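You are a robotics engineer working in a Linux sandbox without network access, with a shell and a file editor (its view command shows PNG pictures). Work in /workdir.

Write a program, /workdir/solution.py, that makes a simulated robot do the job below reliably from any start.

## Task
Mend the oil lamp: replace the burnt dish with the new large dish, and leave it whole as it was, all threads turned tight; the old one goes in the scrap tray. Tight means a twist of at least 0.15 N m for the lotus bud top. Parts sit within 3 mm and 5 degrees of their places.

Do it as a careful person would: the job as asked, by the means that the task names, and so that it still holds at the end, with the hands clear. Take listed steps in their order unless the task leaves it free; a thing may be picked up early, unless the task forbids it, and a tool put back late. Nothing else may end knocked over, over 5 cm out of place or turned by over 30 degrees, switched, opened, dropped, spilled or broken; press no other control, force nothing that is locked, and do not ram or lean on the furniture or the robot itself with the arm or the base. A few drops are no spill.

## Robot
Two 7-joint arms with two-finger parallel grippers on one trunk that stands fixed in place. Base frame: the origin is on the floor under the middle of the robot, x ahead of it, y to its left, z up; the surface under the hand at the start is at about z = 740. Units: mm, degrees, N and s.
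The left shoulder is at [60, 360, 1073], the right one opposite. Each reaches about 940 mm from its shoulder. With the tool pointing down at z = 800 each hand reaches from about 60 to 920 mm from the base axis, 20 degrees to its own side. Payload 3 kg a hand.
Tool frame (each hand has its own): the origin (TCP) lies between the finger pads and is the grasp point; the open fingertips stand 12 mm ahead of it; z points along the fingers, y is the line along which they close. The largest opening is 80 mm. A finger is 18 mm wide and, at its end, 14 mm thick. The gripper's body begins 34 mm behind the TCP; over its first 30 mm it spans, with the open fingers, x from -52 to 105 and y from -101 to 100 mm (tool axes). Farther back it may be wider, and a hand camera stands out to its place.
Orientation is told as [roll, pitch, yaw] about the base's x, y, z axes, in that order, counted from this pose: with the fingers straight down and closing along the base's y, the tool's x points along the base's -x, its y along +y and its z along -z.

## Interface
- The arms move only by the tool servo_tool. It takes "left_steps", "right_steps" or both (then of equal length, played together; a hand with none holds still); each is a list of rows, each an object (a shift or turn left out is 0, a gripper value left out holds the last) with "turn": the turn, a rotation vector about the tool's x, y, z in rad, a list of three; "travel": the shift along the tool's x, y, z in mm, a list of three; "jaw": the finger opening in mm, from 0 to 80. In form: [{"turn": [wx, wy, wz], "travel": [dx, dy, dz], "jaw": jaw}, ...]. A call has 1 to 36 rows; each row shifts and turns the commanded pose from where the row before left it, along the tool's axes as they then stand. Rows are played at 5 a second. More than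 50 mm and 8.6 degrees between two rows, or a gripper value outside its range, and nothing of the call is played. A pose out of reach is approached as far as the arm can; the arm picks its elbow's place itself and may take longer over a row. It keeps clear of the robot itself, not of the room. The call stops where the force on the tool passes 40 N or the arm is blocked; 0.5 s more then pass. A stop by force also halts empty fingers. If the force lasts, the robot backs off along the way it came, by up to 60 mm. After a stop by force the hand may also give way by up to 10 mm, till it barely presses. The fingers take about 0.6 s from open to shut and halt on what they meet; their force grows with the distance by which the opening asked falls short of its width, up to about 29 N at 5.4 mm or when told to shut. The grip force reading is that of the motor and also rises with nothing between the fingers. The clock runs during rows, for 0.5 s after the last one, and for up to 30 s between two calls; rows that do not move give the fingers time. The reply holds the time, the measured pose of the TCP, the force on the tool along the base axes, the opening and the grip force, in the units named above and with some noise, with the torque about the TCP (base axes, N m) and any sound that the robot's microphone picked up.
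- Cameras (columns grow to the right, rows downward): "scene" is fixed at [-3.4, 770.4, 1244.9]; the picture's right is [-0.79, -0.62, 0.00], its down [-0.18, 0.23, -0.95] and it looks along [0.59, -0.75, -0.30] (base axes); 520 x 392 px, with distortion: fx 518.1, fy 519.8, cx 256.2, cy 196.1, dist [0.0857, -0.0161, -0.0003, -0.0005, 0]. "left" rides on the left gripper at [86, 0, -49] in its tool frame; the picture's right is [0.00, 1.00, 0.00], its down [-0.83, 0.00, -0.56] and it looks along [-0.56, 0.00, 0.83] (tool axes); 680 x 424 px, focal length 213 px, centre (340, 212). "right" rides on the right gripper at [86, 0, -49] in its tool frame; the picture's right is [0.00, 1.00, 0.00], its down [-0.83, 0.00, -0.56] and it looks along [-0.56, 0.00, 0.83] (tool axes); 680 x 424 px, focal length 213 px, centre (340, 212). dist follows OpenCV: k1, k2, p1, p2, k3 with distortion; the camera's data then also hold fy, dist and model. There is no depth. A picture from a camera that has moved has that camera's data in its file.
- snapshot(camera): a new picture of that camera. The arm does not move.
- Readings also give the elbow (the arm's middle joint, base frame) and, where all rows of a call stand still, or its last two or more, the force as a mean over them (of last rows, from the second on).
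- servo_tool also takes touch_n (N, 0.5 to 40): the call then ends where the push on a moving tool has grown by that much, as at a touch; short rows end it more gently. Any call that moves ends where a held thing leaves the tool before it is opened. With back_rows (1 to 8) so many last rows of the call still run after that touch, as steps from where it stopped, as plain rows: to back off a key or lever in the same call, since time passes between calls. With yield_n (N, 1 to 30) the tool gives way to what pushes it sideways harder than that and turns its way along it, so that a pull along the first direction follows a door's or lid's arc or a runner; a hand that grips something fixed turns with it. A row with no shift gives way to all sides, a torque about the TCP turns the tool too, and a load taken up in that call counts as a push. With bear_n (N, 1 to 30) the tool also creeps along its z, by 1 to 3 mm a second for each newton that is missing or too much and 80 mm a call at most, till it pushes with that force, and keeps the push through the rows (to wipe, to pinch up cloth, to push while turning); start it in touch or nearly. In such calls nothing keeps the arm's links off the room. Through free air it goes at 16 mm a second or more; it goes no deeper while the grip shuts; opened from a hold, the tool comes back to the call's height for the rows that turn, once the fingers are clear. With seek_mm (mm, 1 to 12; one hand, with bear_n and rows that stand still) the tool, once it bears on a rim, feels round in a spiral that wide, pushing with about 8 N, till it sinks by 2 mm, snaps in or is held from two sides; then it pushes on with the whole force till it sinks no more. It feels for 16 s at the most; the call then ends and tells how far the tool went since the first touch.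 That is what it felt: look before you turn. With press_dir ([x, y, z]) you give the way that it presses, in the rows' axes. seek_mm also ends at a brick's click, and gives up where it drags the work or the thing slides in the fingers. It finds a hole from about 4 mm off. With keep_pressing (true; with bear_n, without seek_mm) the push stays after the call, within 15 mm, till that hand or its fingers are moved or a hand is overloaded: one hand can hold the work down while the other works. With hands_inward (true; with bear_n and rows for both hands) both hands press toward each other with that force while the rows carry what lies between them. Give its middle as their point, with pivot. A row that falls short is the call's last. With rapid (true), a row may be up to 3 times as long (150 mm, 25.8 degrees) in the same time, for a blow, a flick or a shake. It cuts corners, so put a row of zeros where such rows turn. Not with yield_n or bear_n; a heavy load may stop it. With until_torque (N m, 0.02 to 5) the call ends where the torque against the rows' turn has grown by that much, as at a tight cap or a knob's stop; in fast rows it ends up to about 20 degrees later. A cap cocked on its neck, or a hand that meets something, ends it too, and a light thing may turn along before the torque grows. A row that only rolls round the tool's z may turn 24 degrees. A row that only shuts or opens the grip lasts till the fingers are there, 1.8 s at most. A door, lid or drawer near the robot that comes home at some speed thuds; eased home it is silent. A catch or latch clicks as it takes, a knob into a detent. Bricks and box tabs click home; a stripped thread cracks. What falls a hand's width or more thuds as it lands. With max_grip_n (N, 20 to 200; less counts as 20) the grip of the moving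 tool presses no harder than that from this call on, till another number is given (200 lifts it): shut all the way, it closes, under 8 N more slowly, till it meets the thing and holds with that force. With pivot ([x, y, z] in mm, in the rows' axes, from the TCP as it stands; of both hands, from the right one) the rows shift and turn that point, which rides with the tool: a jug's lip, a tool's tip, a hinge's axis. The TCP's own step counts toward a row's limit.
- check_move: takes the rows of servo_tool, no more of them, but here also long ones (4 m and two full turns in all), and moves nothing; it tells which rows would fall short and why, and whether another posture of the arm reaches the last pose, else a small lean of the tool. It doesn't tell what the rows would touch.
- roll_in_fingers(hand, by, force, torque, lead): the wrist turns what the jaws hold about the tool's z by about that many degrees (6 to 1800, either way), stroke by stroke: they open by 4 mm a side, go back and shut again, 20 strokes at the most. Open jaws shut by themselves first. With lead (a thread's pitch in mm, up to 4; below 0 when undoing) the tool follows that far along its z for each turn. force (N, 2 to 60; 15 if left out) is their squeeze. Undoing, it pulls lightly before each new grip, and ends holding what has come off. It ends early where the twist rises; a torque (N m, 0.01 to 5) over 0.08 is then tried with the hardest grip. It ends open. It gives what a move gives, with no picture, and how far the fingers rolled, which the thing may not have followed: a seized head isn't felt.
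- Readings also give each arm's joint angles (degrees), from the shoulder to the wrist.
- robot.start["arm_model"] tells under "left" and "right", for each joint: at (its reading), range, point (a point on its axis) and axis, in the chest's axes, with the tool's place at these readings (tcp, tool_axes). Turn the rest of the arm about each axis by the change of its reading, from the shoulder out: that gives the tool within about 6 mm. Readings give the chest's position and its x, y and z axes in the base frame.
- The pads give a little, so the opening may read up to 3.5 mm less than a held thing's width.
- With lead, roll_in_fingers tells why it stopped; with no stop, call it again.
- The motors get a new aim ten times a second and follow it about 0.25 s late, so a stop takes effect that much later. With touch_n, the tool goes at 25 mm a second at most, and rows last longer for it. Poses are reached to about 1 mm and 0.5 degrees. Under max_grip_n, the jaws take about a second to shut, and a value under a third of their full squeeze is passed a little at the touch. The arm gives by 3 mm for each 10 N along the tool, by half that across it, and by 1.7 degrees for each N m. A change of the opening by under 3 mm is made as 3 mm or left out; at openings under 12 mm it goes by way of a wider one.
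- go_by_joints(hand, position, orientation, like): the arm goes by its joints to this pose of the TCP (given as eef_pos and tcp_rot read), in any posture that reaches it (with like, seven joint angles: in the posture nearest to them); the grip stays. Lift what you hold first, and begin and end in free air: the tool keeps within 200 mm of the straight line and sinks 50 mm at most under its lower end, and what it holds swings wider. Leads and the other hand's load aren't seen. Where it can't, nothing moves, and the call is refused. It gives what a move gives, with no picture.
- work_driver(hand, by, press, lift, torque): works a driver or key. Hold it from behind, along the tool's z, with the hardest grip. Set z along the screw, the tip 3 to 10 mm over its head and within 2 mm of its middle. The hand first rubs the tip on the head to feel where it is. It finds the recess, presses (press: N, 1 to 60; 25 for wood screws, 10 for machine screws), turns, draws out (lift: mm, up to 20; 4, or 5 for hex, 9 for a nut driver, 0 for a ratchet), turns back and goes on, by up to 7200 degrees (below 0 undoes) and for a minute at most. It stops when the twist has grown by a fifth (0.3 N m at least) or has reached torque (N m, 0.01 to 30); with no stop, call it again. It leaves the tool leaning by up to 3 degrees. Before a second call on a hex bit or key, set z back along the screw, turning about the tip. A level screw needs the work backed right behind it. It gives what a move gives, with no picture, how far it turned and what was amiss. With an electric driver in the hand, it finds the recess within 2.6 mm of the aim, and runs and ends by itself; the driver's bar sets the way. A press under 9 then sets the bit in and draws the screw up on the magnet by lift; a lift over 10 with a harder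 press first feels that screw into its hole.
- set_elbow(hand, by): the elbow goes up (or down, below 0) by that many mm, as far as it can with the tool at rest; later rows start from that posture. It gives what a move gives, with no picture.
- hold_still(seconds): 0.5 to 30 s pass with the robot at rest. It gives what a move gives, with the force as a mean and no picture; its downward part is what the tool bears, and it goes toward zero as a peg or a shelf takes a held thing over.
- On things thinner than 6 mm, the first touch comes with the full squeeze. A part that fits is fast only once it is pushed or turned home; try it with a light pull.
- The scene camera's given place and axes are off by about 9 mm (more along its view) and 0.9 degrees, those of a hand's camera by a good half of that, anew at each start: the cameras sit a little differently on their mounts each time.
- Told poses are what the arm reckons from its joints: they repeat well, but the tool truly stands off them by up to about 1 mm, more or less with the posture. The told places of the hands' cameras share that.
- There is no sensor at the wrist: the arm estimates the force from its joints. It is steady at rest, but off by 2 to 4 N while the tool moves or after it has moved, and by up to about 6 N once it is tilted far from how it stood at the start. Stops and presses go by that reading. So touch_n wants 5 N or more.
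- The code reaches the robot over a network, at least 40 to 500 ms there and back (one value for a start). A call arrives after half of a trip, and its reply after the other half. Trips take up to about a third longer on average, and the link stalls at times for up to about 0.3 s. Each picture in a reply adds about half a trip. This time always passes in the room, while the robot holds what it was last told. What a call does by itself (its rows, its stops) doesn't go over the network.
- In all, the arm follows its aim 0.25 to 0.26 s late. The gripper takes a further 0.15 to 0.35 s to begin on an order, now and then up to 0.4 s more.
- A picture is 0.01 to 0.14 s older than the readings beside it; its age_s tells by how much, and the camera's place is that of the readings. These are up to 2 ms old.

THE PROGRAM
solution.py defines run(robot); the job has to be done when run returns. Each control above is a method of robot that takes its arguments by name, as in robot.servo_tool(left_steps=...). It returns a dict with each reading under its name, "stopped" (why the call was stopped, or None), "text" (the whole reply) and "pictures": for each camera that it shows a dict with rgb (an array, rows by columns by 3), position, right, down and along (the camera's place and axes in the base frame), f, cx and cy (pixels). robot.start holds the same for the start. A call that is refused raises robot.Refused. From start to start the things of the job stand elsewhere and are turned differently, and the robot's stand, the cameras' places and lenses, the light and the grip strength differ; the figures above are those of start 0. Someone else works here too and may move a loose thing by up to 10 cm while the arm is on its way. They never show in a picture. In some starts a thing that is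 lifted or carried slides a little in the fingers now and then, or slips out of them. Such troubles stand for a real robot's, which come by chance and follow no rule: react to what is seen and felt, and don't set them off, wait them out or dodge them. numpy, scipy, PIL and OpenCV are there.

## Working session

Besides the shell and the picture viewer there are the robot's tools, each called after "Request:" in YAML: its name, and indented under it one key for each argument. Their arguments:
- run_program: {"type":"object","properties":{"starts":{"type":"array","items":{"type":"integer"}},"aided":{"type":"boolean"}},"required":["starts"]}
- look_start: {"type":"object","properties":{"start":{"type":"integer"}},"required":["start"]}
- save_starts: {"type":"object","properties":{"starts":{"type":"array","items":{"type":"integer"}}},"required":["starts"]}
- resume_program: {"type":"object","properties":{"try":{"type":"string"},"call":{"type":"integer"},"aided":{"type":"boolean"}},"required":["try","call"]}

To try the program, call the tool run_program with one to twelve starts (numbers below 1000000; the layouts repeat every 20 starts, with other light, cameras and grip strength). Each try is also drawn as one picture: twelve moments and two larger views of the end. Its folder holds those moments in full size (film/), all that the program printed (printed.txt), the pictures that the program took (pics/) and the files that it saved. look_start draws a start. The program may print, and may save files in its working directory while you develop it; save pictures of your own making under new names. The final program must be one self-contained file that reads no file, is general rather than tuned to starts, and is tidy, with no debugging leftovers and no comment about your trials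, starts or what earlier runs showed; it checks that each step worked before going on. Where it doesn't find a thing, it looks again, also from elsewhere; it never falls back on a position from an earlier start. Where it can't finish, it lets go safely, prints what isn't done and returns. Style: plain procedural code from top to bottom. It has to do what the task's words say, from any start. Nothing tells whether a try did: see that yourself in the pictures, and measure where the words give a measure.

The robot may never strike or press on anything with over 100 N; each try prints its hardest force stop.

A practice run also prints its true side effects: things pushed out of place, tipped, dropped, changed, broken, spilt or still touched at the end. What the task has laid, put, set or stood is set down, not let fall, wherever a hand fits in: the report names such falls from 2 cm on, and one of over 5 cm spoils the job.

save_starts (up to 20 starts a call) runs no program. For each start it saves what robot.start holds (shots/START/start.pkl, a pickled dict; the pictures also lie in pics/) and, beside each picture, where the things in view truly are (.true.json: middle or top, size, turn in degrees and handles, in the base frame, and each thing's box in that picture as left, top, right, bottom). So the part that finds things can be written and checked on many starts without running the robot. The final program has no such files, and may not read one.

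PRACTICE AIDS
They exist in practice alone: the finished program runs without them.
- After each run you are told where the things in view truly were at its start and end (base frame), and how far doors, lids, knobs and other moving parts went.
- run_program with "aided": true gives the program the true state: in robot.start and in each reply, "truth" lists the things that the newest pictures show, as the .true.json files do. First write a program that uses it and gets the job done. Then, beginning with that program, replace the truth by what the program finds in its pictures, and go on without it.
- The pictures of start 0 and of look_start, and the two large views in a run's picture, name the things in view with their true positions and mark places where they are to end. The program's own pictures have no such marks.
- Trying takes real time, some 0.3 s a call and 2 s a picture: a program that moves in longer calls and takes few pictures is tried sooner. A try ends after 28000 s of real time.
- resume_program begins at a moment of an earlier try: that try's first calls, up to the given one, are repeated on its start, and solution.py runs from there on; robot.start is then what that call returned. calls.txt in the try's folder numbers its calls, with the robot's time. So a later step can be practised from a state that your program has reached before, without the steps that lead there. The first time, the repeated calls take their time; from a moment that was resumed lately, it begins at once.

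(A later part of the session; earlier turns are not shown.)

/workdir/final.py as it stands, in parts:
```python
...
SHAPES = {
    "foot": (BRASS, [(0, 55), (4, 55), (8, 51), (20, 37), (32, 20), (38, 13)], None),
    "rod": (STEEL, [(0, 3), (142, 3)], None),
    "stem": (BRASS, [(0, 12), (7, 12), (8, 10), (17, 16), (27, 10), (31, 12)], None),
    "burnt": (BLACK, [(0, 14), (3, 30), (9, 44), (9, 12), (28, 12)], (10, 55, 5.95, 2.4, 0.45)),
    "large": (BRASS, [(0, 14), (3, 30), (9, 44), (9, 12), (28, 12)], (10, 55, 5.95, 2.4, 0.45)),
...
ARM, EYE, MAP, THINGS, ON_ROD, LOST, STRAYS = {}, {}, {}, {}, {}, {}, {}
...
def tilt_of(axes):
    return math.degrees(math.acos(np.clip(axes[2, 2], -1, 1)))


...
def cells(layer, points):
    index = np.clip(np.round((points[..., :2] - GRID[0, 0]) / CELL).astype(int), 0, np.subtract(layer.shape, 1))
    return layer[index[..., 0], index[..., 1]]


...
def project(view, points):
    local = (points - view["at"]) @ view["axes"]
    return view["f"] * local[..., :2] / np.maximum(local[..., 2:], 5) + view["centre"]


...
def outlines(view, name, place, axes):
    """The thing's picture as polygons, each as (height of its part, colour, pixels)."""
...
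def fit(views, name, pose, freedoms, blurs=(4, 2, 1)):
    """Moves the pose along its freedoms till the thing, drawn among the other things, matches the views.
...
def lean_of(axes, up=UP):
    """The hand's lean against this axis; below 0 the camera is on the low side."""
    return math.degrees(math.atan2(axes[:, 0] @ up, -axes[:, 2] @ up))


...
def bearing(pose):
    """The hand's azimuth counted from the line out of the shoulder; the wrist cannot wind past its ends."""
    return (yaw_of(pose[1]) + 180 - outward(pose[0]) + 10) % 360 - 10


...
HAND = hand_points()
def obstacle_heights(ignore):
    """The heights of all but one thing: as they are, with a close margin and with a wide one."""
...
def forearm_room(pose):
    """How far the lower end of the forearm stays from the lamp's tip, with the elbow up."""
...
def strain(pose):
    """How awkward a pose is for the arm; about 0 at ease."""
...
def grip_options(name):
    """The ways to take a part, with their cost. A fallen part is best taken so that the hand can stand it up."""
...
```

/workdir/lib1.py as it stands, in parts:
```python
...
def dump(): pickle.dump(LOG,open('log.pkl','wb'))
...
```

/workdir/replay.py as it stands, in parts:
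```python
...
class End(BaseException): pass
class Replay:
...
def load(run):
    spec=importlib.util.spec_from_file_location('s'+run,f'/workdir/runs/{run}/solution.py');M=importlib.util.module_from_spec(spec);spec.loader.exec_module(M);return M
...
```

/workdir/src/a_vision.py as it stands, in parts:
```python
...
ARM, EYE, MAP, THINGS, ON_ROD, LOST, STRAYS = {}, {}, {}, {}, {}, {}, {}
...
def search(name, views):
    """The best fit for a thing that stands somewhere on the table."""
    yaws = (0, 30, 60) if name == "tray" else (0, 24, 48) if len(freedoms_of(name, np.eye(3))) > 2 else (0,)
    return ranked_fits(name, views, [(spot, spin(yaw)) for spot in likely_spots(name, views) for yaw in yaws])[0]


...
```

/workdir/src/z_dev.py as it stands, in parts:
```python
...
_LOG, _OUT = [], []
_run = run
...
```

```bash
cd /workdir; cat > x1.py <<'E'
import replay,os,pickle,copy,sys,numpy as np
run=sys.argv[1];T=float(sys.argv[2])
os.makedirs('/tmp/rp/x',exist_ok=True);os.chdir('/tmp/rp/x')
M=replay.load(run);R=replay.Replay(run);M._OUT[:]=[open('out.txt','w')]
f=M.choose
def hook(*a,**k):
    if M.ARM['now']['clock']>T:
        st={n:copy.deepcopy({k:v for k,v in getattr(M,n).items() if k!='robot'}) for n in('ARM','EYE','MAP','THINGS','ON_ROD','LOST')}
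        st['STRAYS']={k:[] for k in M.STRAYS}
        pickle.dump(st,open(f'/tmp/rp/state_{run}_{int(T)}.pkl','wb'));raise replay.End('saved')
    return f(*a,**k)
M.choose=hook
try: M._run(R)
except replay.End as e: print(e)
E
time python x1.py 025_start134 482
python - <<'E'
import pickle,numpy as np
L=pickle.load(open('/workdir/runs/025_start133/log.pkl','rb'))
for i,(n,k,r) in enumerate(L):
    if 140<r.get('clock',0)<156:
        print(i,n,{a:b for a,b in k.items() if a!='left_steps'},len(k.get('left_steps',[])),r['clock'],r.get('left_eef_pos'),r.get('left_tcp_rot'),r.get('left_wrist_force'),r.get('stopped'))
E
awk '$1+0>130 && $1+0<165' runs/025_start133/out.txt | cut -c1-220
```

```text
Mishap: stopped in row 4 (left hand): the held thing left the tool; the commanded pose is now the measured one
saved
78 servo_tool {} 2 141.0 [384.9, 217.8, 903.4] [0.2, 0.1, 43.4] [-0.3, -0.4, 1.4] None
79 servo_tool {} 1 142.2 [384.7, 217.9, 903.3] [0.2, 0.1, 43.4] [-0.4, 0.4, 1.4] None
80 servo_tool {} 5 143.8 [384.6, 218.1, 969.5] [0.1, 0.0, 43.4] [0.4, -1.4, 0.6] None
82 servo_tool {} 11 147.1 [479.6, 440.4, 812.7] [-0.1, -0.1, 77.4] [-1.3, -0.1, 2.2] None
84 servo_tool {} 3 148.6 [480.2, 440.0, 793.2] [0.0, 0.0, 77.3] [0.2, -0.8, 2.3] None
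85 servo_tool {'touch_n': 5} 4 151.1 [479.9, 439.7, 752.3] [0.0, 0.0, 77.3] [-1.5, -0.5, 2.0] stopped in row 4 (left hand): the force on the tool passed its limit at 40 N (the readings are from after the stop); the commanded pose is now the measured one
86 servo_tool {} 2 152.0 [479.4, 439.5, 753.3] [0.1, 0.0, 77.3] [-0.8, -0.2, 1.2] None
87 servo_tool {} 1 153.2 [479.4, 439.5, 753.4] [0.1, 0.0, 77.3] [-0.8, -0.3, 2.0] None
88 servo_tool {} 4 154.6 [478.8, 439.5, 818.3] [0.0, 0.0, 77.3] [1.1, -1.3, 1.9] None
 133.0   locate top True s0.74 err [-0.1, -1.3, 0.0] yaw -18.0 tilt 0.0/0
 133.0 LAID top table call 71
 133.0   choose [384.2, 218.2, 904.0] b247 l0 room 155
 136.1   locate lamp True s0.57 err [-0.2, -1.4, -0.0] yaw -0.5 tilt 0.0/0
 139.7   feel False 904.0 [383.4, 218.0, 903.4] [0.7, -0.6, 2.2]
 139.7   locate lamp True s0.56 err [0.7, -0.8, -0.0] yaw 0.1 tilt 0.0/0
 143.8 took bead call 80
 143.8   choose [480.0, 439.8, 753.0] b247 l0 room 76
 147.1   hold  s0.60/0.64 fit err [0.1, 0.1, -1.2] yaw 0.1 tilt 0.0/0 | kept err [0.1, 0.1, 0.4] yaw 0.1 tilt 0.0/0 gap 27.5
 148.6   STOP stopped in row 4 (left hand): the force on the tool passed its limit at 40 N (the readings are from after the stop); the commanded pose is now the measured one
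 151.1   feel True 740.0 [479.9, 439.7, 752.3] [-1.5, -0.5, 2.0]
 154.6   locate bead True s0.86 err [0.2, -1.3, 0.0] yaw 0.0 tilt 0.0/0
 154.6 LAID bead table call 89
 154.6   choose [384.7, 218.2, 892.0] b254 l40 room 143
 158.0   locate lamp True s0.63 err [-0.2, -1.6, -0.0] yaw -0.7 tilt 0.0/0
 161.8   feel False 892.0 [383.6, 217.6, 892.4] [-1.2, -0.6, 4.2]
 161.8   locate lamp True s0.63 err [-0.2, -1.7, -0.0] yaw 0.1 tilt 0.0/0
 164.9 took small call 97
 164.9   choose [540.0, 320.2, 769.4] b269 l40 room 170
real	0m46.941s
user	0m54.834s
sys	0m0.136s
```

```bash
cd /workdir; cat > x2.py <<'E'
import pickle,numpy as np,math,sys,importlib.util
spec=importlib.util.spec_from_file_location('f','/workdir/final.py');M=importlib.util.module_from_spec(spec);spec.loader.exec_module(M)
st=pickle.load(open(sys.argv[1],'rb'))
for n,v in st.items(): getattr(M,n).update(v)
for n,p in M.THINGS.items(): print(n,p[0].round(),round(M.tilt_of(p[1])),round(math.degrees(math.atan2(p[1][1,2],p[1][0,2]))))
name='top'
exact,close,wide=M.obstacle_heights(name)
out=[]
for cost,pose in M.grip_options(name):
    pts=pose[0]+M.HAND@pose[1].T;body=pts[M.HAND[:,2]<-12]
    ok=(pts[:,2]>np.maximum(M.cells(exact,pts),M.TABLE-1)).all(),(body[:,2]>M.cells(close,body)).all()
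    out.append((round(cost,1),round(M.strain(pose),1),round(M.bearing(pose)),round(M.lean_of(pose[1])),ok,round(M.forearm_room(pose))))
for o in sorted(out)[:40]: print(o)
E
python x2.py /tmp/rp/state_025_start134_482.pkl
```

```text
lamp [537. 122. 740.] 0 0
tray [424. -50. 740.] 0 0
burnt [424. -51. 744.] 0 0
top [477. 260. 750.] 79 -104
(np.float64(2.1), np.float64(5.0), 92, 50, (np.False_, np.False_), 72)
(np.float64(2.1), np.float64(25.2), 272, -28, (np.False_, np.False_), 105)
(np.float64(7.7), np.float64(17.0), 272, -20, (np.False_, np.False_), 125)
(np.float64(8.9), np.float64(5.0), 82, 50, (np.False_, np.False_), 86)
(np.float64(8.9), np.float64(6.8), 102, 50, (np.False_, np.False_), 56)
(np.float64(8.9), np.float64(19.9), 262, -28, (np.False_, np.False_), 110)
(np.float64(8.9), np.float64(30.4), 282, -28, (np.False_, np.False_), 98)
(np.float64(9.1), np.float64(4.6), 92, 40, (np.False_, np.False_), 82)
(np.float64(11.9), np.float64(11.7), 262, -20, (np.False_, np.False_), 129)
(np.float64(11.9), np.float64(22.2), 282, -20, (np.False_, np.False_), 119)
(np.float64(13.0), np.float64(4.8), 82, 40, (np.False_, np.False_), 91)
(np.float64(13.0), np.float64(4.9), 102, 40, (np.False_, np.False_), 71)
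(np.float64(14.9), np.float64(0.1), 272, 40, (np.True_, np.True_), 111)
(np.float64(14.9), np.float64(0.5), 272, 0, (np.True_, np.False_), 133)
(np.float64(14.9), np.float64(2.1), 272, 20, (np.True_, np.True_), 60)
(np.float64(14.9), np.float64(4.0), 92, 0, (np.True_, np.False_), 133)
(np.float64(14.9), np.float64(4.3), 92, 20, (np.False_, np.False_), 125)
(np.float64(14.9), np.float64(5.2), 92, -20, (np.True_, np.True_), 60)
(np.float64(16.3), np.float64(0.2), 272, 50, (np.True_, np.True_), 143)
(np.float64(16.3), np.float64(3.1), 92, -28, (np.True_, np.True_), 76)
(np.float64(16.6), np.float64(0.2), 282, 40, (np.True_, np.True_), 121)
(np.float64(16.6), np.float64(0.3), 262, 0, (np.False_, np.False_), 133)
(np.float64(16.6), np.float64(0.3), 262, 40, (np.True_, np.True_), 103)
(np.float64(16.6), np.float64(1.6), 262, 20, (np.True_, np.False_), 62)
(np.float64(16.6), np.float64(1.6), 282, 0, (np.False_, np.False_), 133)
(np.float64(16.6), np.float64(2.7), 282, 20, (np.True_, np.True_), 57)
(np.float64(16.6), np.float64(3.7), 102, 0, (np.True_, np.False_), 133)
(np.float64(16.6), np.float64(4.0), 102, 20, (np.False_, np.False_), 119)
(np.float64(16.6), np.float64(4.2), 82, 0, (np.False_, np.False_), 133)
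(np.float64(16.6), np.float64(4.5), 82, 20, (np.False_, np.False_), 129)
(np.float64(16.6), np.float64(5.2), 82, -20, (np.True_, np.False_), 62)
(np.float64(16.6), np.float64(5.3), 102, -20, (np.True_, np.True_), 57)
(np.float64(17.2), np.float64(5.2), 72, 50, (np.False_, np.False_), 95)
(np.float64(17.2), np.float64(8.8), 112, 50, (np.False_, np.False_), 38)
(np.float64(17.2), np.float64(14.7), 252, -28, (np.False_, np.False_), 112)
(np.float64(17.2), np.float64(35.7), 292, -28, (np.False_, np.False_), 90)
(np.float64(18.0), np.float64(0.0), 282, 50, (np.True_, np.True_), 154)
(np.float64(18.0), np.float64(0.5), 262, 50, (np.True_, np.True_), 131)
(np.float64(18.0), np.float64(2.9), 102, -28, (np.True_, np.True_), 80)
(np.float64(18.0), np.float64(3.6), 82, -28, (np.True_, np.True_), 73)
```

```bash
cd /workdir; for s in 133 104 130 132 135; do echo == $s; awk '/PUT small/{f=1} f{print} /took top/&&f{exit}' runs/025_start$s/out.txt | cut -c1-200 | head -42; done
```

```text
== 133
 300.1 PUT small call 194
 300.1   choose [479.2, 437.7, 753.0] b247 l0 room 74
 303.9   locate bead True s0.86 err [0.1, -1.1, 0.0] yaw 0.0 tilt 0.0/0
 307.4   feel False 753.0 [479.1, 438.2, 752.7] [-0.2, -0.1, 3.5]
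 307.4   locate bead True s0.65 err [0.5, -1.4, 0.0] yaw 0.0 tilt 0.0/0
 308.8 took bead call 201
 308.8   choose [384.7, 218.3, 903.7] b247 l-0 room 155
 311.9   hold  s0.53/0.72 fit err [-1.7, -1.9, -0.5] yaw 0.7 tilt 0.0/0 | kept err [-1.7, -1.9, -0.3] yaw 0.6 tilt 0.0/0 gap 27.5
 311.9   locate lamp True s0.70 err [0.1, -1.2, -0.0] yaw -0.2 tilt 0.0/0
 314.9   feel True 895.7 [383.9, 218.0, 932.1] [0.0, -1.1, 1.5]
 314.9   STOP stopped in row 3 (left hand): it sank and bears again, or is held from two sides; the commanded pose is now the measured one
 330.1   feel True 895.7 [383.0, 217.0, 903.7] [-0.6, 0.4, 3.7]
 332.2 PUT bead call 210
 332.2   choose [599.9, 218.7, 758.5] b247 l0 room 77
 335.6   locate top True s0.71 err [-0.2, -1.0, 0.0] yaw -18.0 tilt 0.0/0
 339.2   feel False 758.5 [600.0, 219.4, 759.2] [-0.9, -1.2, 3.7]
 339.2   locate top True s0.77 err [0.2, -0.8, 0.0] yaw -18.0 tilt 0.0/0
 340.5 took top call 217
== 104
 337.0 PUT small call 204
 337.0   choose [540.4, 378.3, 753.0] b247 l0 room 81
 341.3   locate bead True s0.88 err [-0.7, -1.8, 0.0] yaw 0.0 tilt 0.0/0
 344.9   feel False 753.0 [540.1, 378.5, 752.8] [1.3, 1.5, 0.9]
 344.9   locate bead True s0.69 err [-1.0, -2.1, 0.0] yaw 0.0 tilt 0.0/0
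 346.9 took bead call 211
 346.9   choose [445.7, 160.9, 903.4] b250 l0 room 155
 350.1   hold  s0.53/0.71 fit err [-2.1, -2.2, -0.5] yaw 1.9 tilt 0.0/6 | kept err [-2.1, -2.2, 0.3] yaw 1.9 tilt 0.0/6 gap 27.0
 350.1   locate lamp True s0.65 err [0.9, -0.3, -0.0] yaw -0.3 tilt 0.0/0
 353.1   feel True 895.4 [446.4, 161.0, 933.1] [1.1, 1.4, 0.5]
 353.1   STOP stopped in row 3 (left hand): it sank and bears again, or is held from two sides; the commanded pose is now the measured one
 359.5   feel True 895.4 [444.6, 159.5, 918.6] [1.8, 1.5, -2.4]
 360.6   feel True 895.4 [444.6, 159.6, 918.2] [1.0, 2.0, -0.6]
 361.7   feel True 895.4 [444.6, 159.6, 918.2] [0.7, 2.1, 1.1]
 362.8   feel True 895.4 [444.6, 159.6, 918.1] [1.5, 2.0, 1.2]
 362.8 put_on_rod RAISED the bead does not go down the rod
 362.8   choose [620.3, 40.1, 753.0] b230 l0 room 76
 366.4   hold  s0.71/0.65 fit err [-177.8, 118.2, 151.9] yaw 26.2 tilt 15.0/9 | kept err [-2.2, -0.3, 0.3] yaw 3.0 tilt 0.0/9 gap 27.0
 370.4   feel True 740.0 [620.3, 39.8, 753.7] [1.8, 1.0, 0.5]
 373.0 LAID bead table call 228
 373.0 PUT bead call 228
 381.6   fallen bead 3 4 s0.92 err [-0.2, -1.6, 0.0] yaw -9.0 tilt 0.0/0 [([621.0, 42.0, 749.0], 0)]
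 381.6 found bead False call 234
 381.6   choose [620.8, 40.4, 753.0] b233 l0 room 76
 381.6   choose [620.8, 40.4, 753.0] b233 l0 room 76
 386.6   fallen bead 4 1 s0.92 err [-0.9, -0.9, 0.0] yaw -9.0 tilt 0.0/0 [([621.0, 42.0, 749.0], 0)]
 391.7   feel False 753.0 [620.9, 41.0, 753.3] [1.1, 0.3, 1.3]
 391.7   fallen bead 5 1 s0.88 err [-1.4, -1.1, 0.0] yaw -9.0 tilt 0.0/0 [([621.0, 42.0, 749.0], 0)]
 398.3 took bead call 243
 398.3   choose [445.5, 160.7, 904.4] b216 l0 room 156
 401.2   hold  s0.50/0.69 fit err [-2.1, -0.7, -0.0] yaw -8.5 tilt 0.0/0 | kept err [-2.1, -0.7, 0.3] yaw -8.5 tilt 0.0/0 gap 27.2
 401.2   locate lamp True s0.61 err [-0.4, -0.0, -0.0] yaw -0.5 tilt 0.0/0
 404.4   feel True 896.4 [446.7, 161.1, 933.5] [0.8, 1.6, 1.7]
 404.4   STOP stopped in row 3 (left hand): it sank and bears again, or is held from two sides; the commanded pose is now the measured one
 412.1   feel True 896.4 [444.7, 161.0, 904.0] [1.6, 1.3, -0.1]
 414.2 PUT bead call 252
 414.2   choose [460.4, 338.6, 758.5] b226 l0 room 78
 417.6   locate top True s0.58 err [0.3, -1.4, 0.0] yaw -24.0 tilt 0.0/0
 421.3   feel False 758.5 [460.6, 338.6, 758.7] [1.7, 0.5, 1.9]
 421.3   locate top True s0.73 err [0.7, -0.2, 0.0] yaw -24.0 tilt 0.0/0
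 423.8 took top call 260
== 130
 358.2 PUT small call 188
 358.2   choose [580.1, 418.7, 753.0] b247 l0 room 117
 363.3   locate bead True s0.88 err [0.1, -1.0, 0.0] yaw 0.0 tilt 0.0/0
 368.0   feel False 753.0 [581.0, 419.2, 753.7] [-1.5, -2.2, 1.6]
 368.0   locate bead True s0.70 err [-0.0, -1.9, 0.0] yaw 0.0 tilt 0.0/0
 371.4 took bead call 196
 371.4   choose [653.9, 254.4, 904.2] b249 l0 room 155
 375.0   hold  s0.32/0.59 fit err [-1.1, -2.0, -1.0] yaw 1.0 tilt 0.3/0 | kept err [-1.1, -2.0, -0.4] yaw 1.0 tilt 0.3/0 gap 27.7
 375.0   locate lamp True s0.67 err [1.0, -0.3, -0.0] yaw 0.1 tilt 0.0/0
 379.3   feel True 896.2 [654.3, 254.0, 933.5] [0.4, -0.3, 0.9]
 379.3   STOP stopped in row 3 (left hand): it sank and bears again, or is held from two sides; the commanded pose is now the measured one
 388.1   feel True 896.2 [652.8, 252.6, 904.0] [0.2, -0.5, -0.6]
 390.9 PUT bead call 205
 390.9   choose [520.7, 178.6, 758.5] b247 l0 room 169
 394.8   locate top True s0.72 err [-0.0, -1.0, 0.0] yaw 4.0 tilt 0.0/0
 399.6   feel False 758.5 [521.5, 179.3, 757.9] [0.6, 0.3, 0.0]
 399.6   locate top True s0.75 err [-0.1, -0.9, 0.0] yaw 4.0 tilt 0.0/0
 401.9 took top call 212
== 132
 354.2 PUT small call 197
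 354.2   choose [599.3, 138.7, 753.0] b247 l0 room 116
 358.2   locate bead True s0.86 err [-0.9, -0.4, 0.0] yaw -0.0 tilt 0.0/0
 362.1   feel False 753.0 [599.4, 138.7, 752.9] [-0.7, -1.5, 0.5]
 362.1   locate bead True s0.66 err [-1.1, -0.2, 0.0] yaw -0.0 tilt 0.0/0
 364.3 took bead call 204
 364.3   choose [592.1, -34.4, 904.0] b247 l-0 room 155
 367.3   hold  s0.44/0.63 fit err [-1.3, -0.4, -0.5] yaw -0.4 tilt 1.0/0 | kept err [-1.3, -0.4, 0.0] yaw -0.4 tilt 1.7/0 gap 27.3
 367.3   locate lamp True s0.53 err [0.2, 0.1, -0.0] yaw 0.5 tilt 0.0/0
 370.8   feel True 896.0 [592.5, -34.7, 933.0] [0.6, -0.1, 0.8]
 370.8   STOP stopped in row 3 (left hand): it sank and bears again, or is held from two sides; the commanded pose is now the measured one
 378.4   feel True 896.0 [591.2, -35.0, 903.5] [0.8, -0.7, -1.1]
 380.5 PUT bead call 213
 380.5   choose [439.8, -1.7, 758.5] b247 l0 room 185
 383.9   locate top True s0.68 err [-0.3, 0.3, 0.0] yaw 15.0 tilt 0.0/0
 387.8   feel False 758.5 [440.1, -2.0, 758.4] [-0.3, -1.0, -0.1]
 387.8   locate top True s0.73 err [-0.2, 0.6, 0.0] yaw 15.0 tilt 0.0/0
 389.4 took top call 220
== 135
 360.2 PUT small call 195
 360.2   choose [459.4, 338.4, 753.0] b247 l0 room 81
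 364.6   locate bead True s0.87 err [0.3, -1.7, 0.0] yaw 0.0 tilt 0.0/0
 368.7   feel False 753.0 [458.6, 338.6, 753.0] [0.3, -0.2, 1.8]
 368.7   locate bead True s0.74 err [0.0, -1.8, 0.0] yaw 0.0 tilt 0.0/0
 370.6 took bead call 202
 370.6   choose [381.0, 129.5, 904.1] b250 l0 room 155
 373.8   hold  s0.55/0.74 fit err [-1.9, -1.8, -0.4] yaw -0.3 tilt 0.4/0 | kept err [-1.9, -1.8, -0.2] yaw -0.3 tilt 0.6/0 gap 27.2
 373.8   locate lamp True s0.66 err [-0.4, -1.0, -0.0] yaw 0.3 tilt 0.0/0
 378.6   feel True 896.1 [380.4, 129.0, 903.6] [0.4, -0.1, 1.3]
 381.1 PUT bead call 209
 381.1   choose [299.8, -20.3, 758.5] b254 l0 room 100
 384.6   locate top True s0.75 err [-0.8, -1.5, 0.0] yaw -3.0 tilt 0.0/0
 388.8   feel False 758.5 [299.4, -20.6, 758.1] [0.6, 0.0, 1.0]
 388.8   locate top True s0.77 err [0.0, -1.0, 0.0] yaw -3.0 tilt 0.0/0
 390.6 took top call 216
```

```bash
cd /workdir; cat > x3.py <<'E'
import glob,re,numpy as np,math,collections,sys
res=collections.defaultdict(list)
for f in sorted(glob.glob('runs/02[0-9]_start*/out.txt')):
    L=open(f).read().split('\n');ch=None;feels=[];seek=0;kept=None;lamp=None
    for l in L:
        m=re.search(r'choose \[(.*?)\] b(-?\d+) l(-?\d+)',l)
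        if m: ch=(np.array(eval(m[1])),int(m[2]));feels=[];seek=0
        m=re.search(r'kept err (\[.*?\])',l)
        if m: kept=np.array(eval(m[1]))
        m=re.search(r'feel True \S+ (\[.*?\])',l)
        if m: feels.append(np.array(eval(m[1])))
        if 'it sank' in l or 'felt' in l: seek+=1
        m=re.search(r'PUT (\w+)',l)
        if m and feels and ch[0][2]>800 and kept is not None:
            az=math.radians(math.degrees(math.atan2(ch[0][1]-360,ch[0][0]-60))+ch[1]);x=np.array([math.cos(az),math.sin(az)]);y=np.array([x[1],-x[0]])
            d=(feels[-1]-ch[0])[:2]
            res[m[1]].append((len(feels)>1,d@x,d@y,kept[:2]@x,kept[:2]@y))
for k,v in res.items():
    v=np.array(v,float);print(k,len(v),'seek',v[:,0].mean().round(2),'final-aim',v[:,1:3].mean(0).round(2),v[:,1:3].std(0).round(2),'kept',v[:,3:].mean(0).round(2),v[:,3:].std(0).round(2))
E
python x3.py
```

```text
large 14 seek 0.36 final-aim [ 0.5  -0.13] [0.44 0.38] kept [0.1  0.25] [0.76 0.75]
spool 14 seek 0.43 final-aim [ 0.5  -0.04] [0.41 0.37] kept [0.71 0.15] [0.96 0.6 ]
small 14 seek 0.14 final-aim [ 0.35 -0.23] [0.36 0.28] kept [0.76 0.12] [1.08 0.43]
bead 12 seek 0.92 final-aim [1.4  0.03] [0.5  0.52] kept [ 1.83 -0.1 ] [0.63 0.44]
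top 12 seek 0.42 final-aim [0.17 0.02] [0.78 0.67] kept [0.44 0.2 ] [0.88 0.33]
```

```bash
cd /workdir; cat > x4.py <<'E'
import replay,os,pickle,copy,sys,numpy as np,cv2
out=[]
for run in sys.argv[1:]:
    os.makedirs('/tmp/rp/x'+run,exist_ok=True);os.chdir('/tmp/rp/x'+run)
    M=replay.load(run);R=replay.Replay(run);M._OUT[:]=[open('out.txt','w')]
    f=M.has_stayed;out=[]
    def hook(name,view,slack):
        r=f(name,view,slack)
        if name in('bead','top','spool'):
            v=dict(view);v.pop('ground');out.append(dict(name=name,view=v,THINGS=copy.deepcopy(M.THINGS),ON_ROD=dict(M.ON_ROD),file=R.files[R.k]))
        return r
    M.has_stayed=hook
    try: M._run(R)
    except replay.End as e: print(e)
    pickle.dump(out,open(f'/tmp/rp/near_{run}.pkl','wb'))
E
export OMP_NUM_THREADS=1 OPENBLAS_NUM_THREADS=1
(python x4.py 025_start133 025_start130 &  python x4.py 025_start132 025_start135; wait) | tail
```

```text
The top is tight; after the last steps it still bore up to 0.22 N m
The top is tight; after the last steps it still bore up to 0.17 N m
The top is tight; after the last steps it still bore up to 0.24 N m
The top is tight; after the last steps it still bore up to 0.15 N m
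```

```bash
cd /workdir; cat > x5.py <<'E'
import pickle,glob,numpy as np,cv2,importlib.util
spec=importlib.util.spec_from_file_location('f','/workdir/final.py');M=importlib.util.module_from_spec(spec);spec.loader.exec_module(M)
P0=M.SHAPES['bead']
profs=[P0[1],[(0,7.5),(1.4,10.5),(4.4,13.5),(8.4,14.4),(12.4,13.5),(15.4,10.5),(17.4,6.5),(18,3)],
 [(0,9),(2,12),(5,14),(9,14.5),(13,13),(16,9.5),(18,4)]]
tiles=[]
for f in sorted(glob.glob('/tmp/rp/near_*.pkl')):
    for e in pickle.load(open(f,'rb')):
        if e['name']!='bead':continue
        M.THINGS.clear();M.THINGS.update(e['THINGS']);M.ON_ROD.clear();M.ON_ROD.update(e['ON_ROD']);v=e['view'];t=v['tool'];row=[]
        for p in profs:
            M.SHAPES['bead']=(P0[0],p,None)
            pose,s=M.fit([v],'bead',e['THINGS']['bead'],M.SLIDE)
            row.append(((t[1].T@(pose[0]-t[0]))[:2].round(2).tolist(),round(s,2)))
        print(f[-12:-4],round(t[0][2]),row)
        if t[0][2]<770:
            M.SHAPES['bead']=P0;im=cv2.imread(e['file']);c=M.project(v,e['THINGS']['bead'][0]+9*M.UP).astype(int);K=5
            o=c-45;crop=cv2.resize(im[o[1]:o[1]+90,o[0]:o[0]+90],None,fx=K,fy=K,interpolation=cv2.INTER_CUBIC)
            pts=np.vstack([p for _,_,p in M.outlines(v,'bead',*e['THINGS']['bead'])]);h=cv2.convexHull((((pts-o)+.5)*K).astype(np.int32));cv2.polylines(crop,[h],True,(0,255,0),1)
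            red=cv2.resize((v['colours'][o[1]:o[1]+90,o[0]:o[0]+90,1]*255).astype(np.uint8),None,fx=K,fy=K);red=np.dstack([red]*3);cv2.polylines(red,[h],True,(0,255,0),1)
            tiles.append(np.vstack([crop,red]))
cv2.imwrite('view/bead.png',np.hstack(tiles))
E
python x5.py
```

```text
start130 819 [([-0.78, -0.46], 0.87), ([-1.18, -0.49], 0.88), ([-1.43, -0.52], 0.87)]
start130 818 [([-0.97, 0.26], 0.88), ([-1.39, 0.21], 0.89), ([-1.6, 0.19], 0.88)]
start130 753 [([0.59, 0.63], 0.7), ([-0.11, 0.62], 0.73), ([-0.83, 0.62], 0.71)]
start132 818 [([-0.16, -0.77], 0.86), ([-0.57, -0.76], 0.88), ([-0.79, -0.76], 0.87)]
start132 817 [([-0.53, -0.1], 0.86), ([-0.91, -0.1], 0.87), ([-1.14, -0.09], 0.86)]
start132 753 [([-0.24, 0.51], 0.66), ([-1.06, 0.54], 0.7), ([-1.8, 0.59], 0.67)]
start133 818 [([1.28, -1.26], 0.86), ([0.86, -1.28], 0.87), ([0.65, -1.27], 0.86)]
start133 818 [([-0.19, -0.4], 0.86), ([-0.61, -0.35], 0.87), ([-0.79, -0.38], 0.86)]
start133 752 [([-0.08, -0.61], 0.65), ([-0.76, -0.63], 0.67), ([-1.54, -0.59], 0.66)]
start135 818 [([-0.11, 0.09], 0.87), ([-0.5, 0.12], 0.88), ([-0.68, 0.1], 0.88)]
start135 818 [([-0.36, -0.26], 0.87), ([-0.78, -0.22], 0.88), ([-0.98, -0.26], 0.88)]
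start135 753 [([-0.38, -0.69], 0.75), ([-1.07, -0.68], 0.77), ([-1.73, -0.67], 0.74)]
```

View /workdir/view/bead.png

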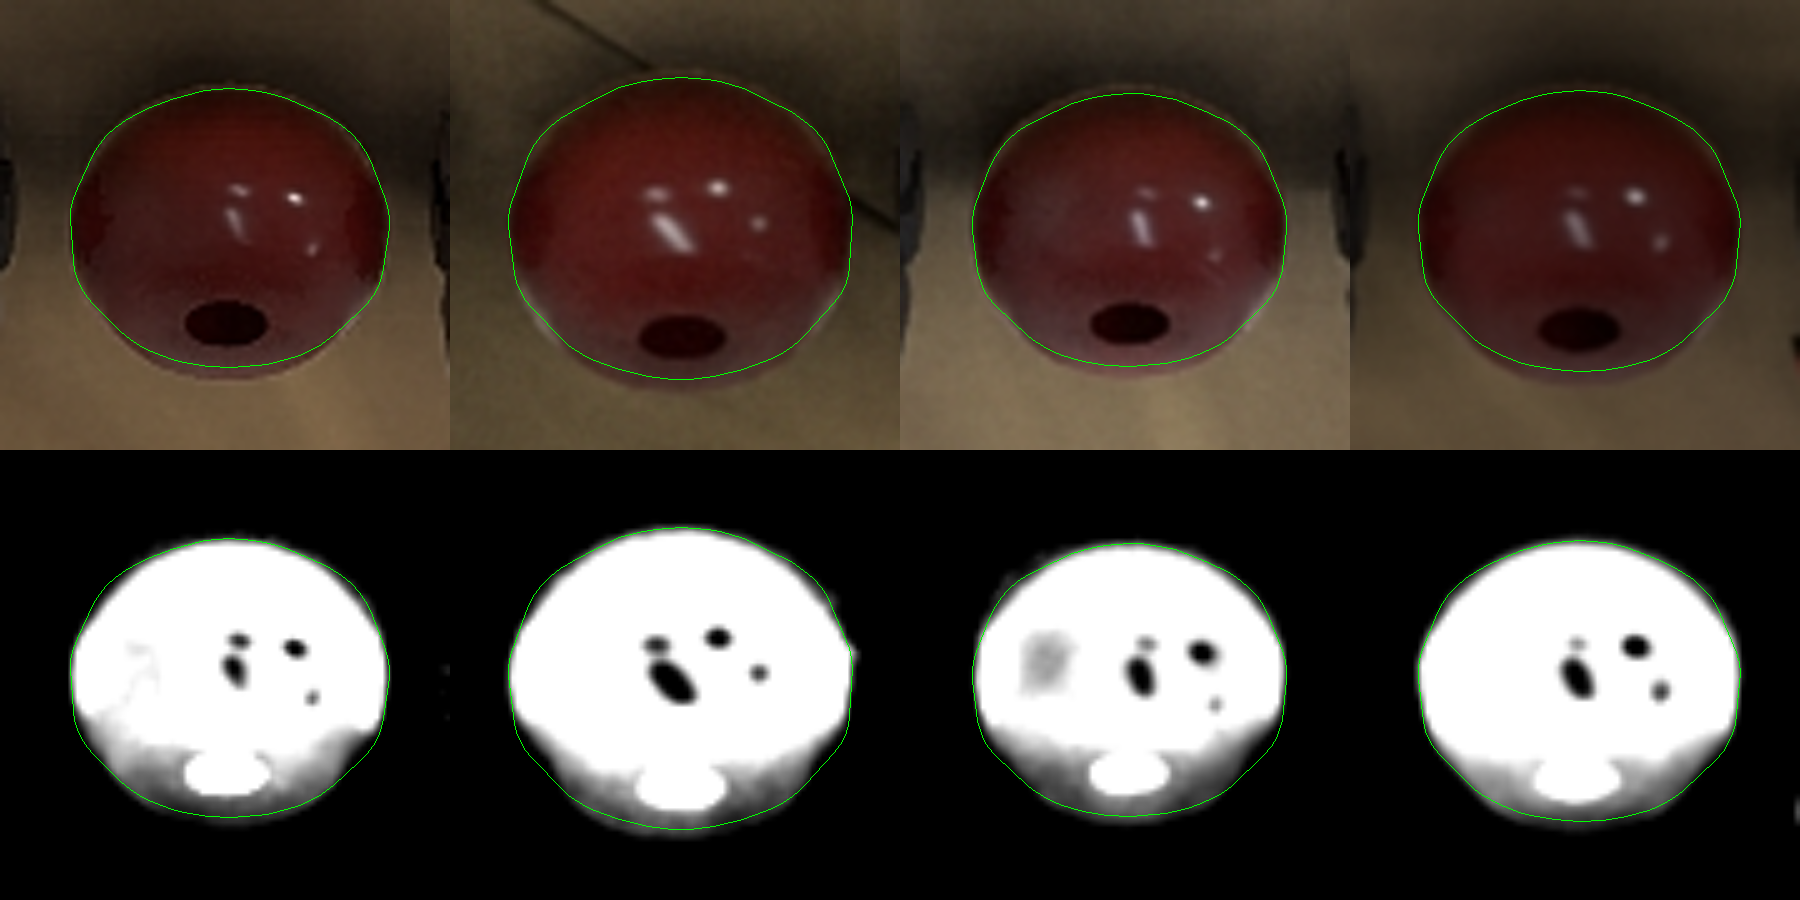

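```bash
cd /workdir; for f in runs/02[2-5]_start*/out.txt; do if grep -q twist $f; then echo $f $(grep twist $f | awk '{printf "%s@%s(%s,%s%s) ", $3,$5,$7,$9,$10}'); fi; done | cut -c1-330; ls runs/025_start135; cat runs/025_start135/printed.txt
```

```text
runs/022_start108/out.txt 0.18@45(29.1,[106.0,18.0]) 0.16@52(28.9,[105.0,-107.0]) 0.1@59(28.9,[105.0,-112.0]) 0.09@66(25.6,[105.0,-112.0]) 0.17@73(26.0,[105.0,-112.0])
runs/024_start108/out.txt 0.1@45(25.8,[106.0,24.0]) 0.15@52(29.0,[106.0,-88.0]) 0.19@59(25.8,[106.0,-92.0]) 0.18@66(25.9,[106.0,-96.0]) 0.12@73(29.1,[106.0,-99.0])
runs/024_start130/out.txt 0.11@45(22.6,[86.0,-2.0]) 0.15@52(23.4,[85.0,-124.0]) 0.16@59(23.0,[85.0,-129.0]) 0.17@66(23.3,[85.0,-134.0]) -0.06@73(23.1,[85.0,-140.0])
runs/024_start131/out.txt 0.12@45(29.3,[156.0,67.0]) 0.21@52(29.8,[154.0,-55.0]) 0.18@59(29.9,[154.0,-59.0])
runs/025_start104/out.txt 0.16@45(29.9,[124.0,32.0]) 0.12@52(29.4,[124.0,-62.0]) 0.18@59(30.3,[123.0,-66.0]) 0.1@66(28.9,[123.0,-70.0]) 0.13@73(30.0,[123.0,-70.0])
runs/025_start130/out.txt 0.09@45(22.2,[96.0,-4.0]) 0.26@52(23.1,[95.0,-123.0]) 0.17@59(23.3,[95.0,-128.0]) 0.17@66(23.3,[95.0,-132.0]) 0.04@73(23.0,[95.0,-135.0])
runs/025_start132/out.txt 0.16@45(34.8,[83.0,-17.0]) 0.19@52(35.2,[83.0,-144.0]) 0.24@59(34.8,[83.0,-151.0]) 0.22@66(35.5,[83.0,-157.0])
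runs/025_start133/out.txt 0.17@45(27.2,[115.0,20.0]) 0.2@52(26.9,[115.0,-102.0]) 0.16@59(27.1,[115.0,-107.0]) 0.2@66(26.9,[115.0,-107.0]) 0.22@73(26.6,[115.0,-108.0])
runs/025_start135/out.txt 0.13@45(31.6,[100.0,9.0]) 0.1@52(30.8,[100.0,-116.0]) 0.15@59(30.9,[100.0,-123.0]) 0.11@66(30.4,[100.0,-129.0]) 0.15@73(30.0,[100.0,-129.0])
calls.txt
film
film.png
log.pkl
out.txt
pics
printed.txt
solution.py
The top is tight; after the last steps it still bore up to 0.15 N m
```

```bash
cd /workdir; python - <<'E'
import pickle
L=pickle.load(open('runs/025_start135/log.pkl','rb'))
T=[r['truth'] for n,k,r in L if r.get('truth')]
for t in T[8]: print(t)
print()
for t in T[-3]: print(t)
for n,k,r in L[-40:]:
    if 'left_wrist_torque' in r: print(n,{a:b for a,b in k.items() if a!='left_steps'},[ (x.get('jaw'),round(x.get('turn',[0,0,0])[2]*57.3,1)) for x in k.get('left_steps',[])][:3],r['left_eef_pos'],r['left_tcp_rot'],r['left_wrist_force'],r['left_wrist_torque'],r['left_grasp_force'],r['left_finger_gap'])
E
```

```text
{'name': 'oil lamp foot', 'centre': [381.0, 130.0, 830.0], 'size': [112.0, 112.0, 180.0], 'yaw': 100.0, 'tilt': 0, 'foot_top_z': [740.0, 920.0]}
{'name': 'lamp stem', 'centre': [381.0, 130.0, 793.0], 'size': [32.0, 32.0, 31.0], 'yaw': 100.0, 'tilt': 0, 'foot_top_z': [778.0, 809.0]}
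{'name': 'large dish', 'centre': [500.0, -182.0, 754.0], 'size': [118.0, 112.0, 28.0], 'yaw': 92.0, 'tilt': 0, 'foot_top_z': [740.0, 768.0]}
{'name': 'lamp spool', 'centre': [381.0, 130.0, 850.0], 'size': [24.0, 24.0, 26.0], 'yaw': 100.0, 'tilt': 0, 'foot_top_z': [837.0, 863.0]}
{'name': 'small dish', 'centre': [385.0, 131.0, 877.0], 'size': [80.0, 76.0, 28.0], 'yaw': 100.0, 'tilt': 0, 'foot_top_z': [863.0, 891.0]}
{'name': 'red enamel bead', 'centre': [381.0, 130.0, 900.0], 'size': [29.0, 29.0, 18.0], 'yaw': 100.0, 'tilt': 0, 'foot_top_z': [891.0, 909.0]}
{'name': 'lotus bud top', 'centre': [381.0, 130.0, 929.0], 'size': [28.0, 28.0, 40.0], 'yaw': 100.0, 'tilt': 0, 'foot_top_z': [909.0, 949.0]}
{'name': 'burnt dish', 'centre': [386.0, 131.0, 823.0], 'size': [118.0, 112.0, 28.0], 'yaw': 100.0, 'tilt': 0, 'foot_top_z': [809.0, 837.0]}
{'name': 'scrap', 'top': [564.0, 13.0, 744.0], 'size': [164.0, 154.0], 'yaw': 167.0}
{'name': 'scrap tray', 'centre': [564.0, 13.0, 755.0], 'size': [170.0, 160.0, 30.0], 'yaw': 167.0, 'tilt': 0, 'foot_top_z': [740.0, 770.0]}
{'name': 'oil lamp leaflet', 'centre': [805.0, 5.0, 873.0], 'size': [420.0, 193.0, 265.0], 'yaw': -88.0, 'tilt': 0, 'foot_top_z': [740.0, 1005.0]}

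{'name': 'oil lamp foot', 'centre': [381.0, 130.0, 830.0], 'size': [112.0, 112.0, 180.0], 'yaw': 100.0, 'tilt': 0, 'foot_top_z': [740.0, 920.0]}
{'name': 'lamp stem', 'centre': [381.0, 130.0, 793.0], 'size': [32.0, 32.0, 31.0], 'yaw': 100.0, 'tilt': 0, 'foot_top_z': [778.0, 809.0]}
{'name': 'large dish', 'centre': [387.0, 131.0, 823.0], 'size': [118.0, 112.0, 28.0], 'yaw': 100.0, 'tilt': 0, 'foot_top_z': [809.0, 837.0]}
{'name': 'lamp spool', 'centre': [382.0, 131.0, 850.0], 'size': [24.0, 24.0, 26.0], 'yaw': 100.0, 'tilt': 0, 'foot_top_z': [837.0, 863.0]}
{'name': 'small dish', 'centre': [385.0, 131.0, 877.0], 'size': [80.0, 76.0, 28.0], 'yaw': 99.0, 'tilt': 0, 'foot_top_z': [863.0, 891.0]}
{'name': 'red enamel bead', 'centre': [382.0, 131.0, 900.0], 'size': [29.0, 29.0, 18.0], 'yaw': 99.0, 'tilt': 0, 'foot_top_z': [891.0, 909.0]}
{'name': 'lotus bud top', 'centre': [381.0, 130.0, 929.0], 'size': [28.0, 28.0, 40.0], 'yaw': -129.0, 'tilt': 0, 'foot_top_z': [909.0, 949.0]}
{'name': 'burnt dish', 'centre': [571.0, 16.0, 758.0], 'size': [118.0, 112.0, 28.0], 'yaw': 106.0, 'tilt': 0, 'foot_top_z': [744.0, 772.0]}
{'name': 'scrap', 'top': [564.0, 13.0, 744.0], 'size': [164.0, 154.0], 'yaw': 167.0}
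{'name': 'oil lamp leaflet', 'centre': [805.0, 5.0, 873.0], 'size': [420.0, 193.0, 265.0], 'yaw': -88.0, 'tilt': 0, 'foot_top_z': [740.0, 1005.0]}
{'name': 'scrap tray', 'centre': [564.0, 13.0, 755.0], 'size': [170.0, 160.0, 30.0], 'yaw': 167.0, 'tilt': 0, 'foot_top_z': [740.0, 770.0]}
servo_tool {'max_grip_n': 32} [(0, 0.0)] [381.3, 130.1, 927.5] [-0.3, 0.2, 58.9] [-0.3, 0.5, 0.2] [-0.03, -0.19, -0.13] 31.6 26.5
servo_tool {} [(None, -0.0), (None, 21.0), (None, 21.0)] [381.4, 129.2, 927.3] [-0.3, 0.0, -66.6] [-3.4, -0.8, 5.4] [-0.04, -0.11, 0.07] 30.6 26.5
hold_still {'seconds': 0.5} [] [381.4, 129.2, 927.3] [-0.2, -0.1, -66.7] [-3.3, -0.7, 5.4] [-0.05, -0.12, 0.02] 31.0 26.5
servo_tool {} [(36.6, 0.0)] [381.4, 129.2, 927.3] [-0.2, 0.0, -66.7] [-0.4, 0.8, 0.4] [-0.05, -0.15, -0.1] 0.0 36.5
hold_still {'seconds': 0.5} [] [381.4, 129.2, 927.3] [-0.2, 0.0, -66.7] [-0.3, 0.8, 0.3] [-0.04, -0.14, -0.11] 0.1 36.5
servo_tool {} [(None, 0.0), (None, 0.0)] [381.4, 129.2, 927.3] [-0.2, 0.0, -66.7] [-0.4, 0.8, 0.3] [-0.05, -0.15, -0.11] 0.2 36.5
servo_tool {'max_grip_n': 32} [(0, 0.0)] [381.0, 130.0, 927.2] [-0.2, 0.0, -66.7] [-0.5, 0.3, 0.5] [-0.01, -0.2, -0.07] 30.8 26.5
servo_tool {} [(None, 0.0), (None, 7.0), (None, 0.0)] [381.0, 130.0, 927.2] [-0.3, 0.0, -73.4] [-1.5, 0.7, 1.7] [0.08, -0.24, 0.12] 30.6 26.5
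hold_still {'seconds': 0.5} [] [381.0, 130.0, 927.2] [-0.2, 0.0, -73.5] [-1.4, 0.8, 1.6] [0.07, -0.23, 0.03] 30.7 26.5
servo_tool {} [(36.6, 0.0)] [380.9, 129.8, 925.0] [-0.2, 0.0, -74.1] [0.4, 0.8, 0.8] [-0.05, -0.11, -0.07] 0.0 36.5
hold_still {'seconds': 0.5} [] [380.9, 129.8, 925.1] [-0.2, 0.0, -74.1] [0.4, 0.9, 0.8] [-0.05, -0.1, -0.07] 0.0 36.5
servo_tool {} [(None, 0.0), (None, 0.0)] [381.0, 130.0, 927.4] [-0.2, -0.1, -74.1] [-0.3, 0.5, -0.1] [0.02, -0.19, -0.18] 0.1 36.5
servo_tool {'max_grip_n': 32} [(0, 0.0)] [381.0, 130.1, 927.4] [-0.2, 0.0, -74.1] [-0.3, 0.7, 0.0] [0.01, -0.18, -0.18] 30.9 26.5
servo_tool {} [(None, 0.0), (None, 7.0), (None, 0.0)] [381.0, 130.0, 927.3] [-0.3, -0.1, -80.1] [-2.0, 1.0, 4.2] [-0.16, -0.11, 0.09] 30.8 26.5
hold_still {'seconds': 0.5} [] [381.0, 130.0, 927.3] [-0.2, -0.1, -80.3] [-1.8, 1.2, 4.1] [-0.16, -0.12, 0.0] 30.3 26.5
servo_tool {} [(36.6, 0.0)] [381.0, 130.0, 927.3] [-0.2, -0.1, -80.3] [-0.1, 0.9, -0.6] [-0.16, -0.13, -0.15] 0.0 36.5
hold_still {'seconds': 0.5} [] [381.0, 130.0, 927.3] [-0.2, -0.1, -80.3] [0.0, 0.9, -0.6] [-0.16, -0.14, -0.15] 0.1 36.5
servo_tool {} [(None, -0.0), (None, 0.0)] [381.0, 130.0, 927.3] [-0.2, -0.1, -80.8] [0.0, 1.3, -0.2] [-0.22, -0.11, -0.13] 0.0 36.5
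servo_tool {'max_grip_n': 32} [(0, 0.0)] [381.0, 130.0, 927.3] [-0.2, -0.1, -80.8] [-0.1, 1.2, -0.3] [-0.23, -0.1, -0.13] 30.4 26.5
servo_tool {} [(None, 0.0), (None, 7.0), (None, 0.0)] [381.1, 129.5, 927.0] [-0.2, -0.2, -87.4] [-0.9, 0.9, 4.8] [0.08, -0.14, 0.06] 31.0 26.5
hold_still {'seconds': 0.5} [] [381.1, 129.5, 927.0] [-0.2, -0.2, -87.5] [-0.8, 1.1, 4.8] [0.07, -0.14, 0.03] 30.9 26.5
servo_tool {} [(36.6, 0.0)] [381.0, 129.5, 927.0] [-0.2, -0.2, -87.5] [0.3, 0.6, 0.7] [0.08, -0.17, -0.07] 0.0 36.5
hold_still {'seconds': 0.5} [] [381.0, 129.5, 927.0] [-0.2, -0.2, -87.5] [0.3, 0.6, 0.7] [0.08, -0.16, -0.08] 0.0 36.5
servo_tool {} [(None, 0.0), (None, 0.0)] [381.1, 129.3, 927.9] [-0.2, -0.2, -88.0] [0.3, 0.4, 0.0] [0.06, -0.2, -0.09] 0.2 36.5
servo_tool {'max_grip_n': 32} [(0, 0.0)] [381.1, 129.3, 927.9] [-0.2, -0.2, -88.0] [0.4, 0.3, 0.0] [0.06, -0.2, -0.09] 30.0 26.5
servo_tool {} [(None, 0.0), (None, 7.0), (None, 0.0)] [381.1, 129.5, 927.4] [-0.1, -0.3, -94.5] [-2.6, 1.8, 5.0] [-0.02, -0.3, 0.15] 29.2 26.5
hold_still {'seconds': 0.5} [] [381.1, 129.5, 927.4] [-0.1, -0.3, -94.6] [-2.4, 2.1, 4.8] [-0.01, -0.33, 0.06] 29.1 26.5
servo_tool {} [(36.6, 0.0)] [381.1, 129.5, 927.4] [-0.1, -0.3, -94.6] [-0.6, 1.4, -0.2] [-0.02, -0.34, -0.09] 0.1 36.5
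hold_still {'seconds': 0.5} [] [381.1, 129.5, 927.4] [-0.1, -0.3, -94.6] [-0.7, 1.4, -0.1] [-0.02, -0.33, -0.09] 0.0 36.5
servo_tool {} [(None, -0.0), (None, 0.0)] [381.1, 129.5, 927.4] [-0.1, -0.3, -94.6] [-0.7, 1.5, -0.2] [-0.02, -0.34, -0.09] 0.0 36.5
servo_tool {} [(None, 0.0), (None, 0.0), (None, 0.0)] [437.3, 224.5, 1010.7] [0.1, 30.2, 59.1] [-0.2, -0.8, 1.0] [0.18, -0.23, -0.07] 0.0 36.5
servo_tool {} [(None, -0.2), (None, -0.2), (None, -0.2)] [619.7, 110.1, 1010.4] [-0.1, 30.2, 60.4] [-0.4, 1.0, -0.9] [-0.08, -0.08, -0.01] 0.0 36.5
servo_tool {} [(45, 0.0), (None, -0.0), (None, 0.0)] [619.3, 110.4, 1080.4] [-0.1, 30.2, 60.5] [-0.3, -0.2, -0.6] [0.02, -0.06, -0.1] 0.1 44.5
```

```bash
cd /workdir; cat > x6.py <<'E'
import pickle,glob,numpy as np
A=[]
for f in sorted(glob.glob('runs/02[2-5]_start*/log.pkl')):
    L=pickle.load(open(f,'rb'));o=[]
    for i in range(len(L)-3):
        if [l[0] for l in L[i:i+4]]==['servo_tool','hold_still','servo_tool','hold_still']:
            t=[l[2]['left_wrist_torque'][2] for l in L[i:i+4]];o.append((round(t[0]-t[3],2),round(t[1]-t[3],2),round(t[2]-t[3],2),L[i][2]['left_wrist_force'][2]))
    if o: print(f[5:17],[x[:2] for x in o],[x[3] for x in o]);A+=o
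A=np.array(A);print(A.mean(0),A.std(0),np.std(A[:,0]-A[:,1]))
E
python x6.py
```

```text
022_start108 [(0.27, 0.18), (0.25, 0.16), (0.16, 0.1), (0.11, 0.09), (0.26, 0.17)] [4.5, 3.9, 3.9, 3.7, 3.1]
024_start108 [(0.18, 0.1), (0.24, 0.15), (0.24, 0.19), (0.25, 0.18), (0.17, 0.12)] [4.9, 3.5, 2.5, 3.2, 4.1]
024_start130 [(0.22, 0.11), (0.24, 0.15), (0.25, 0.16), (0.27, 0.17), (0.05, -0.06)] [3.8, 5.5, 4.4, 5.5, 2.2]
024_start131 [(0.16, 0.12), (0.29, 0.21), (0.28, 0.18)] [5.7, 4.7, 6.5]
025_start104 [(0.2, 0.16), (0.2, 0.12), (0.21, 0.18), (0.15, 0.1), (0.14, 0.13)] [5.6, 7.6, 4.3, 4.6, 5.1]
025_start130 [(0.16, 0.09), (0.34, 0.26), (0.25, 0.17), (0.24, 0.17), (0.11, 0.04)] [5.7, 5.6, 4.4, 4.1, 3.5]
025_start132 [(0.24, 0.16), (0.31, 0.19), (0.38, 0.24), (0.32, 0.22)] [3.1, 6.5, 6.1, 4.9]
025_start133 [(0.23, 0.17), (0.28, 0.2), (0.23, 0.16), (0.26, 0.2), (0.29, 0.22)] [6.4, 8.7, 9.6, 6.1, 6.5]
025_start135 [(0.18, 0.13), (0.19, 0.1), (0.24, 0.15), (0.14, 0.11), (0.24, 0.15)] [5.4, 1.7, 4.2, 4.8, 5.0]
[2.24285714e-01 1.50000000e-01 4.76190476e-04 4.88333333e+00] [0.06514244 0.05520524 0.00815107 1.57403283] 0.026649654437396614
```

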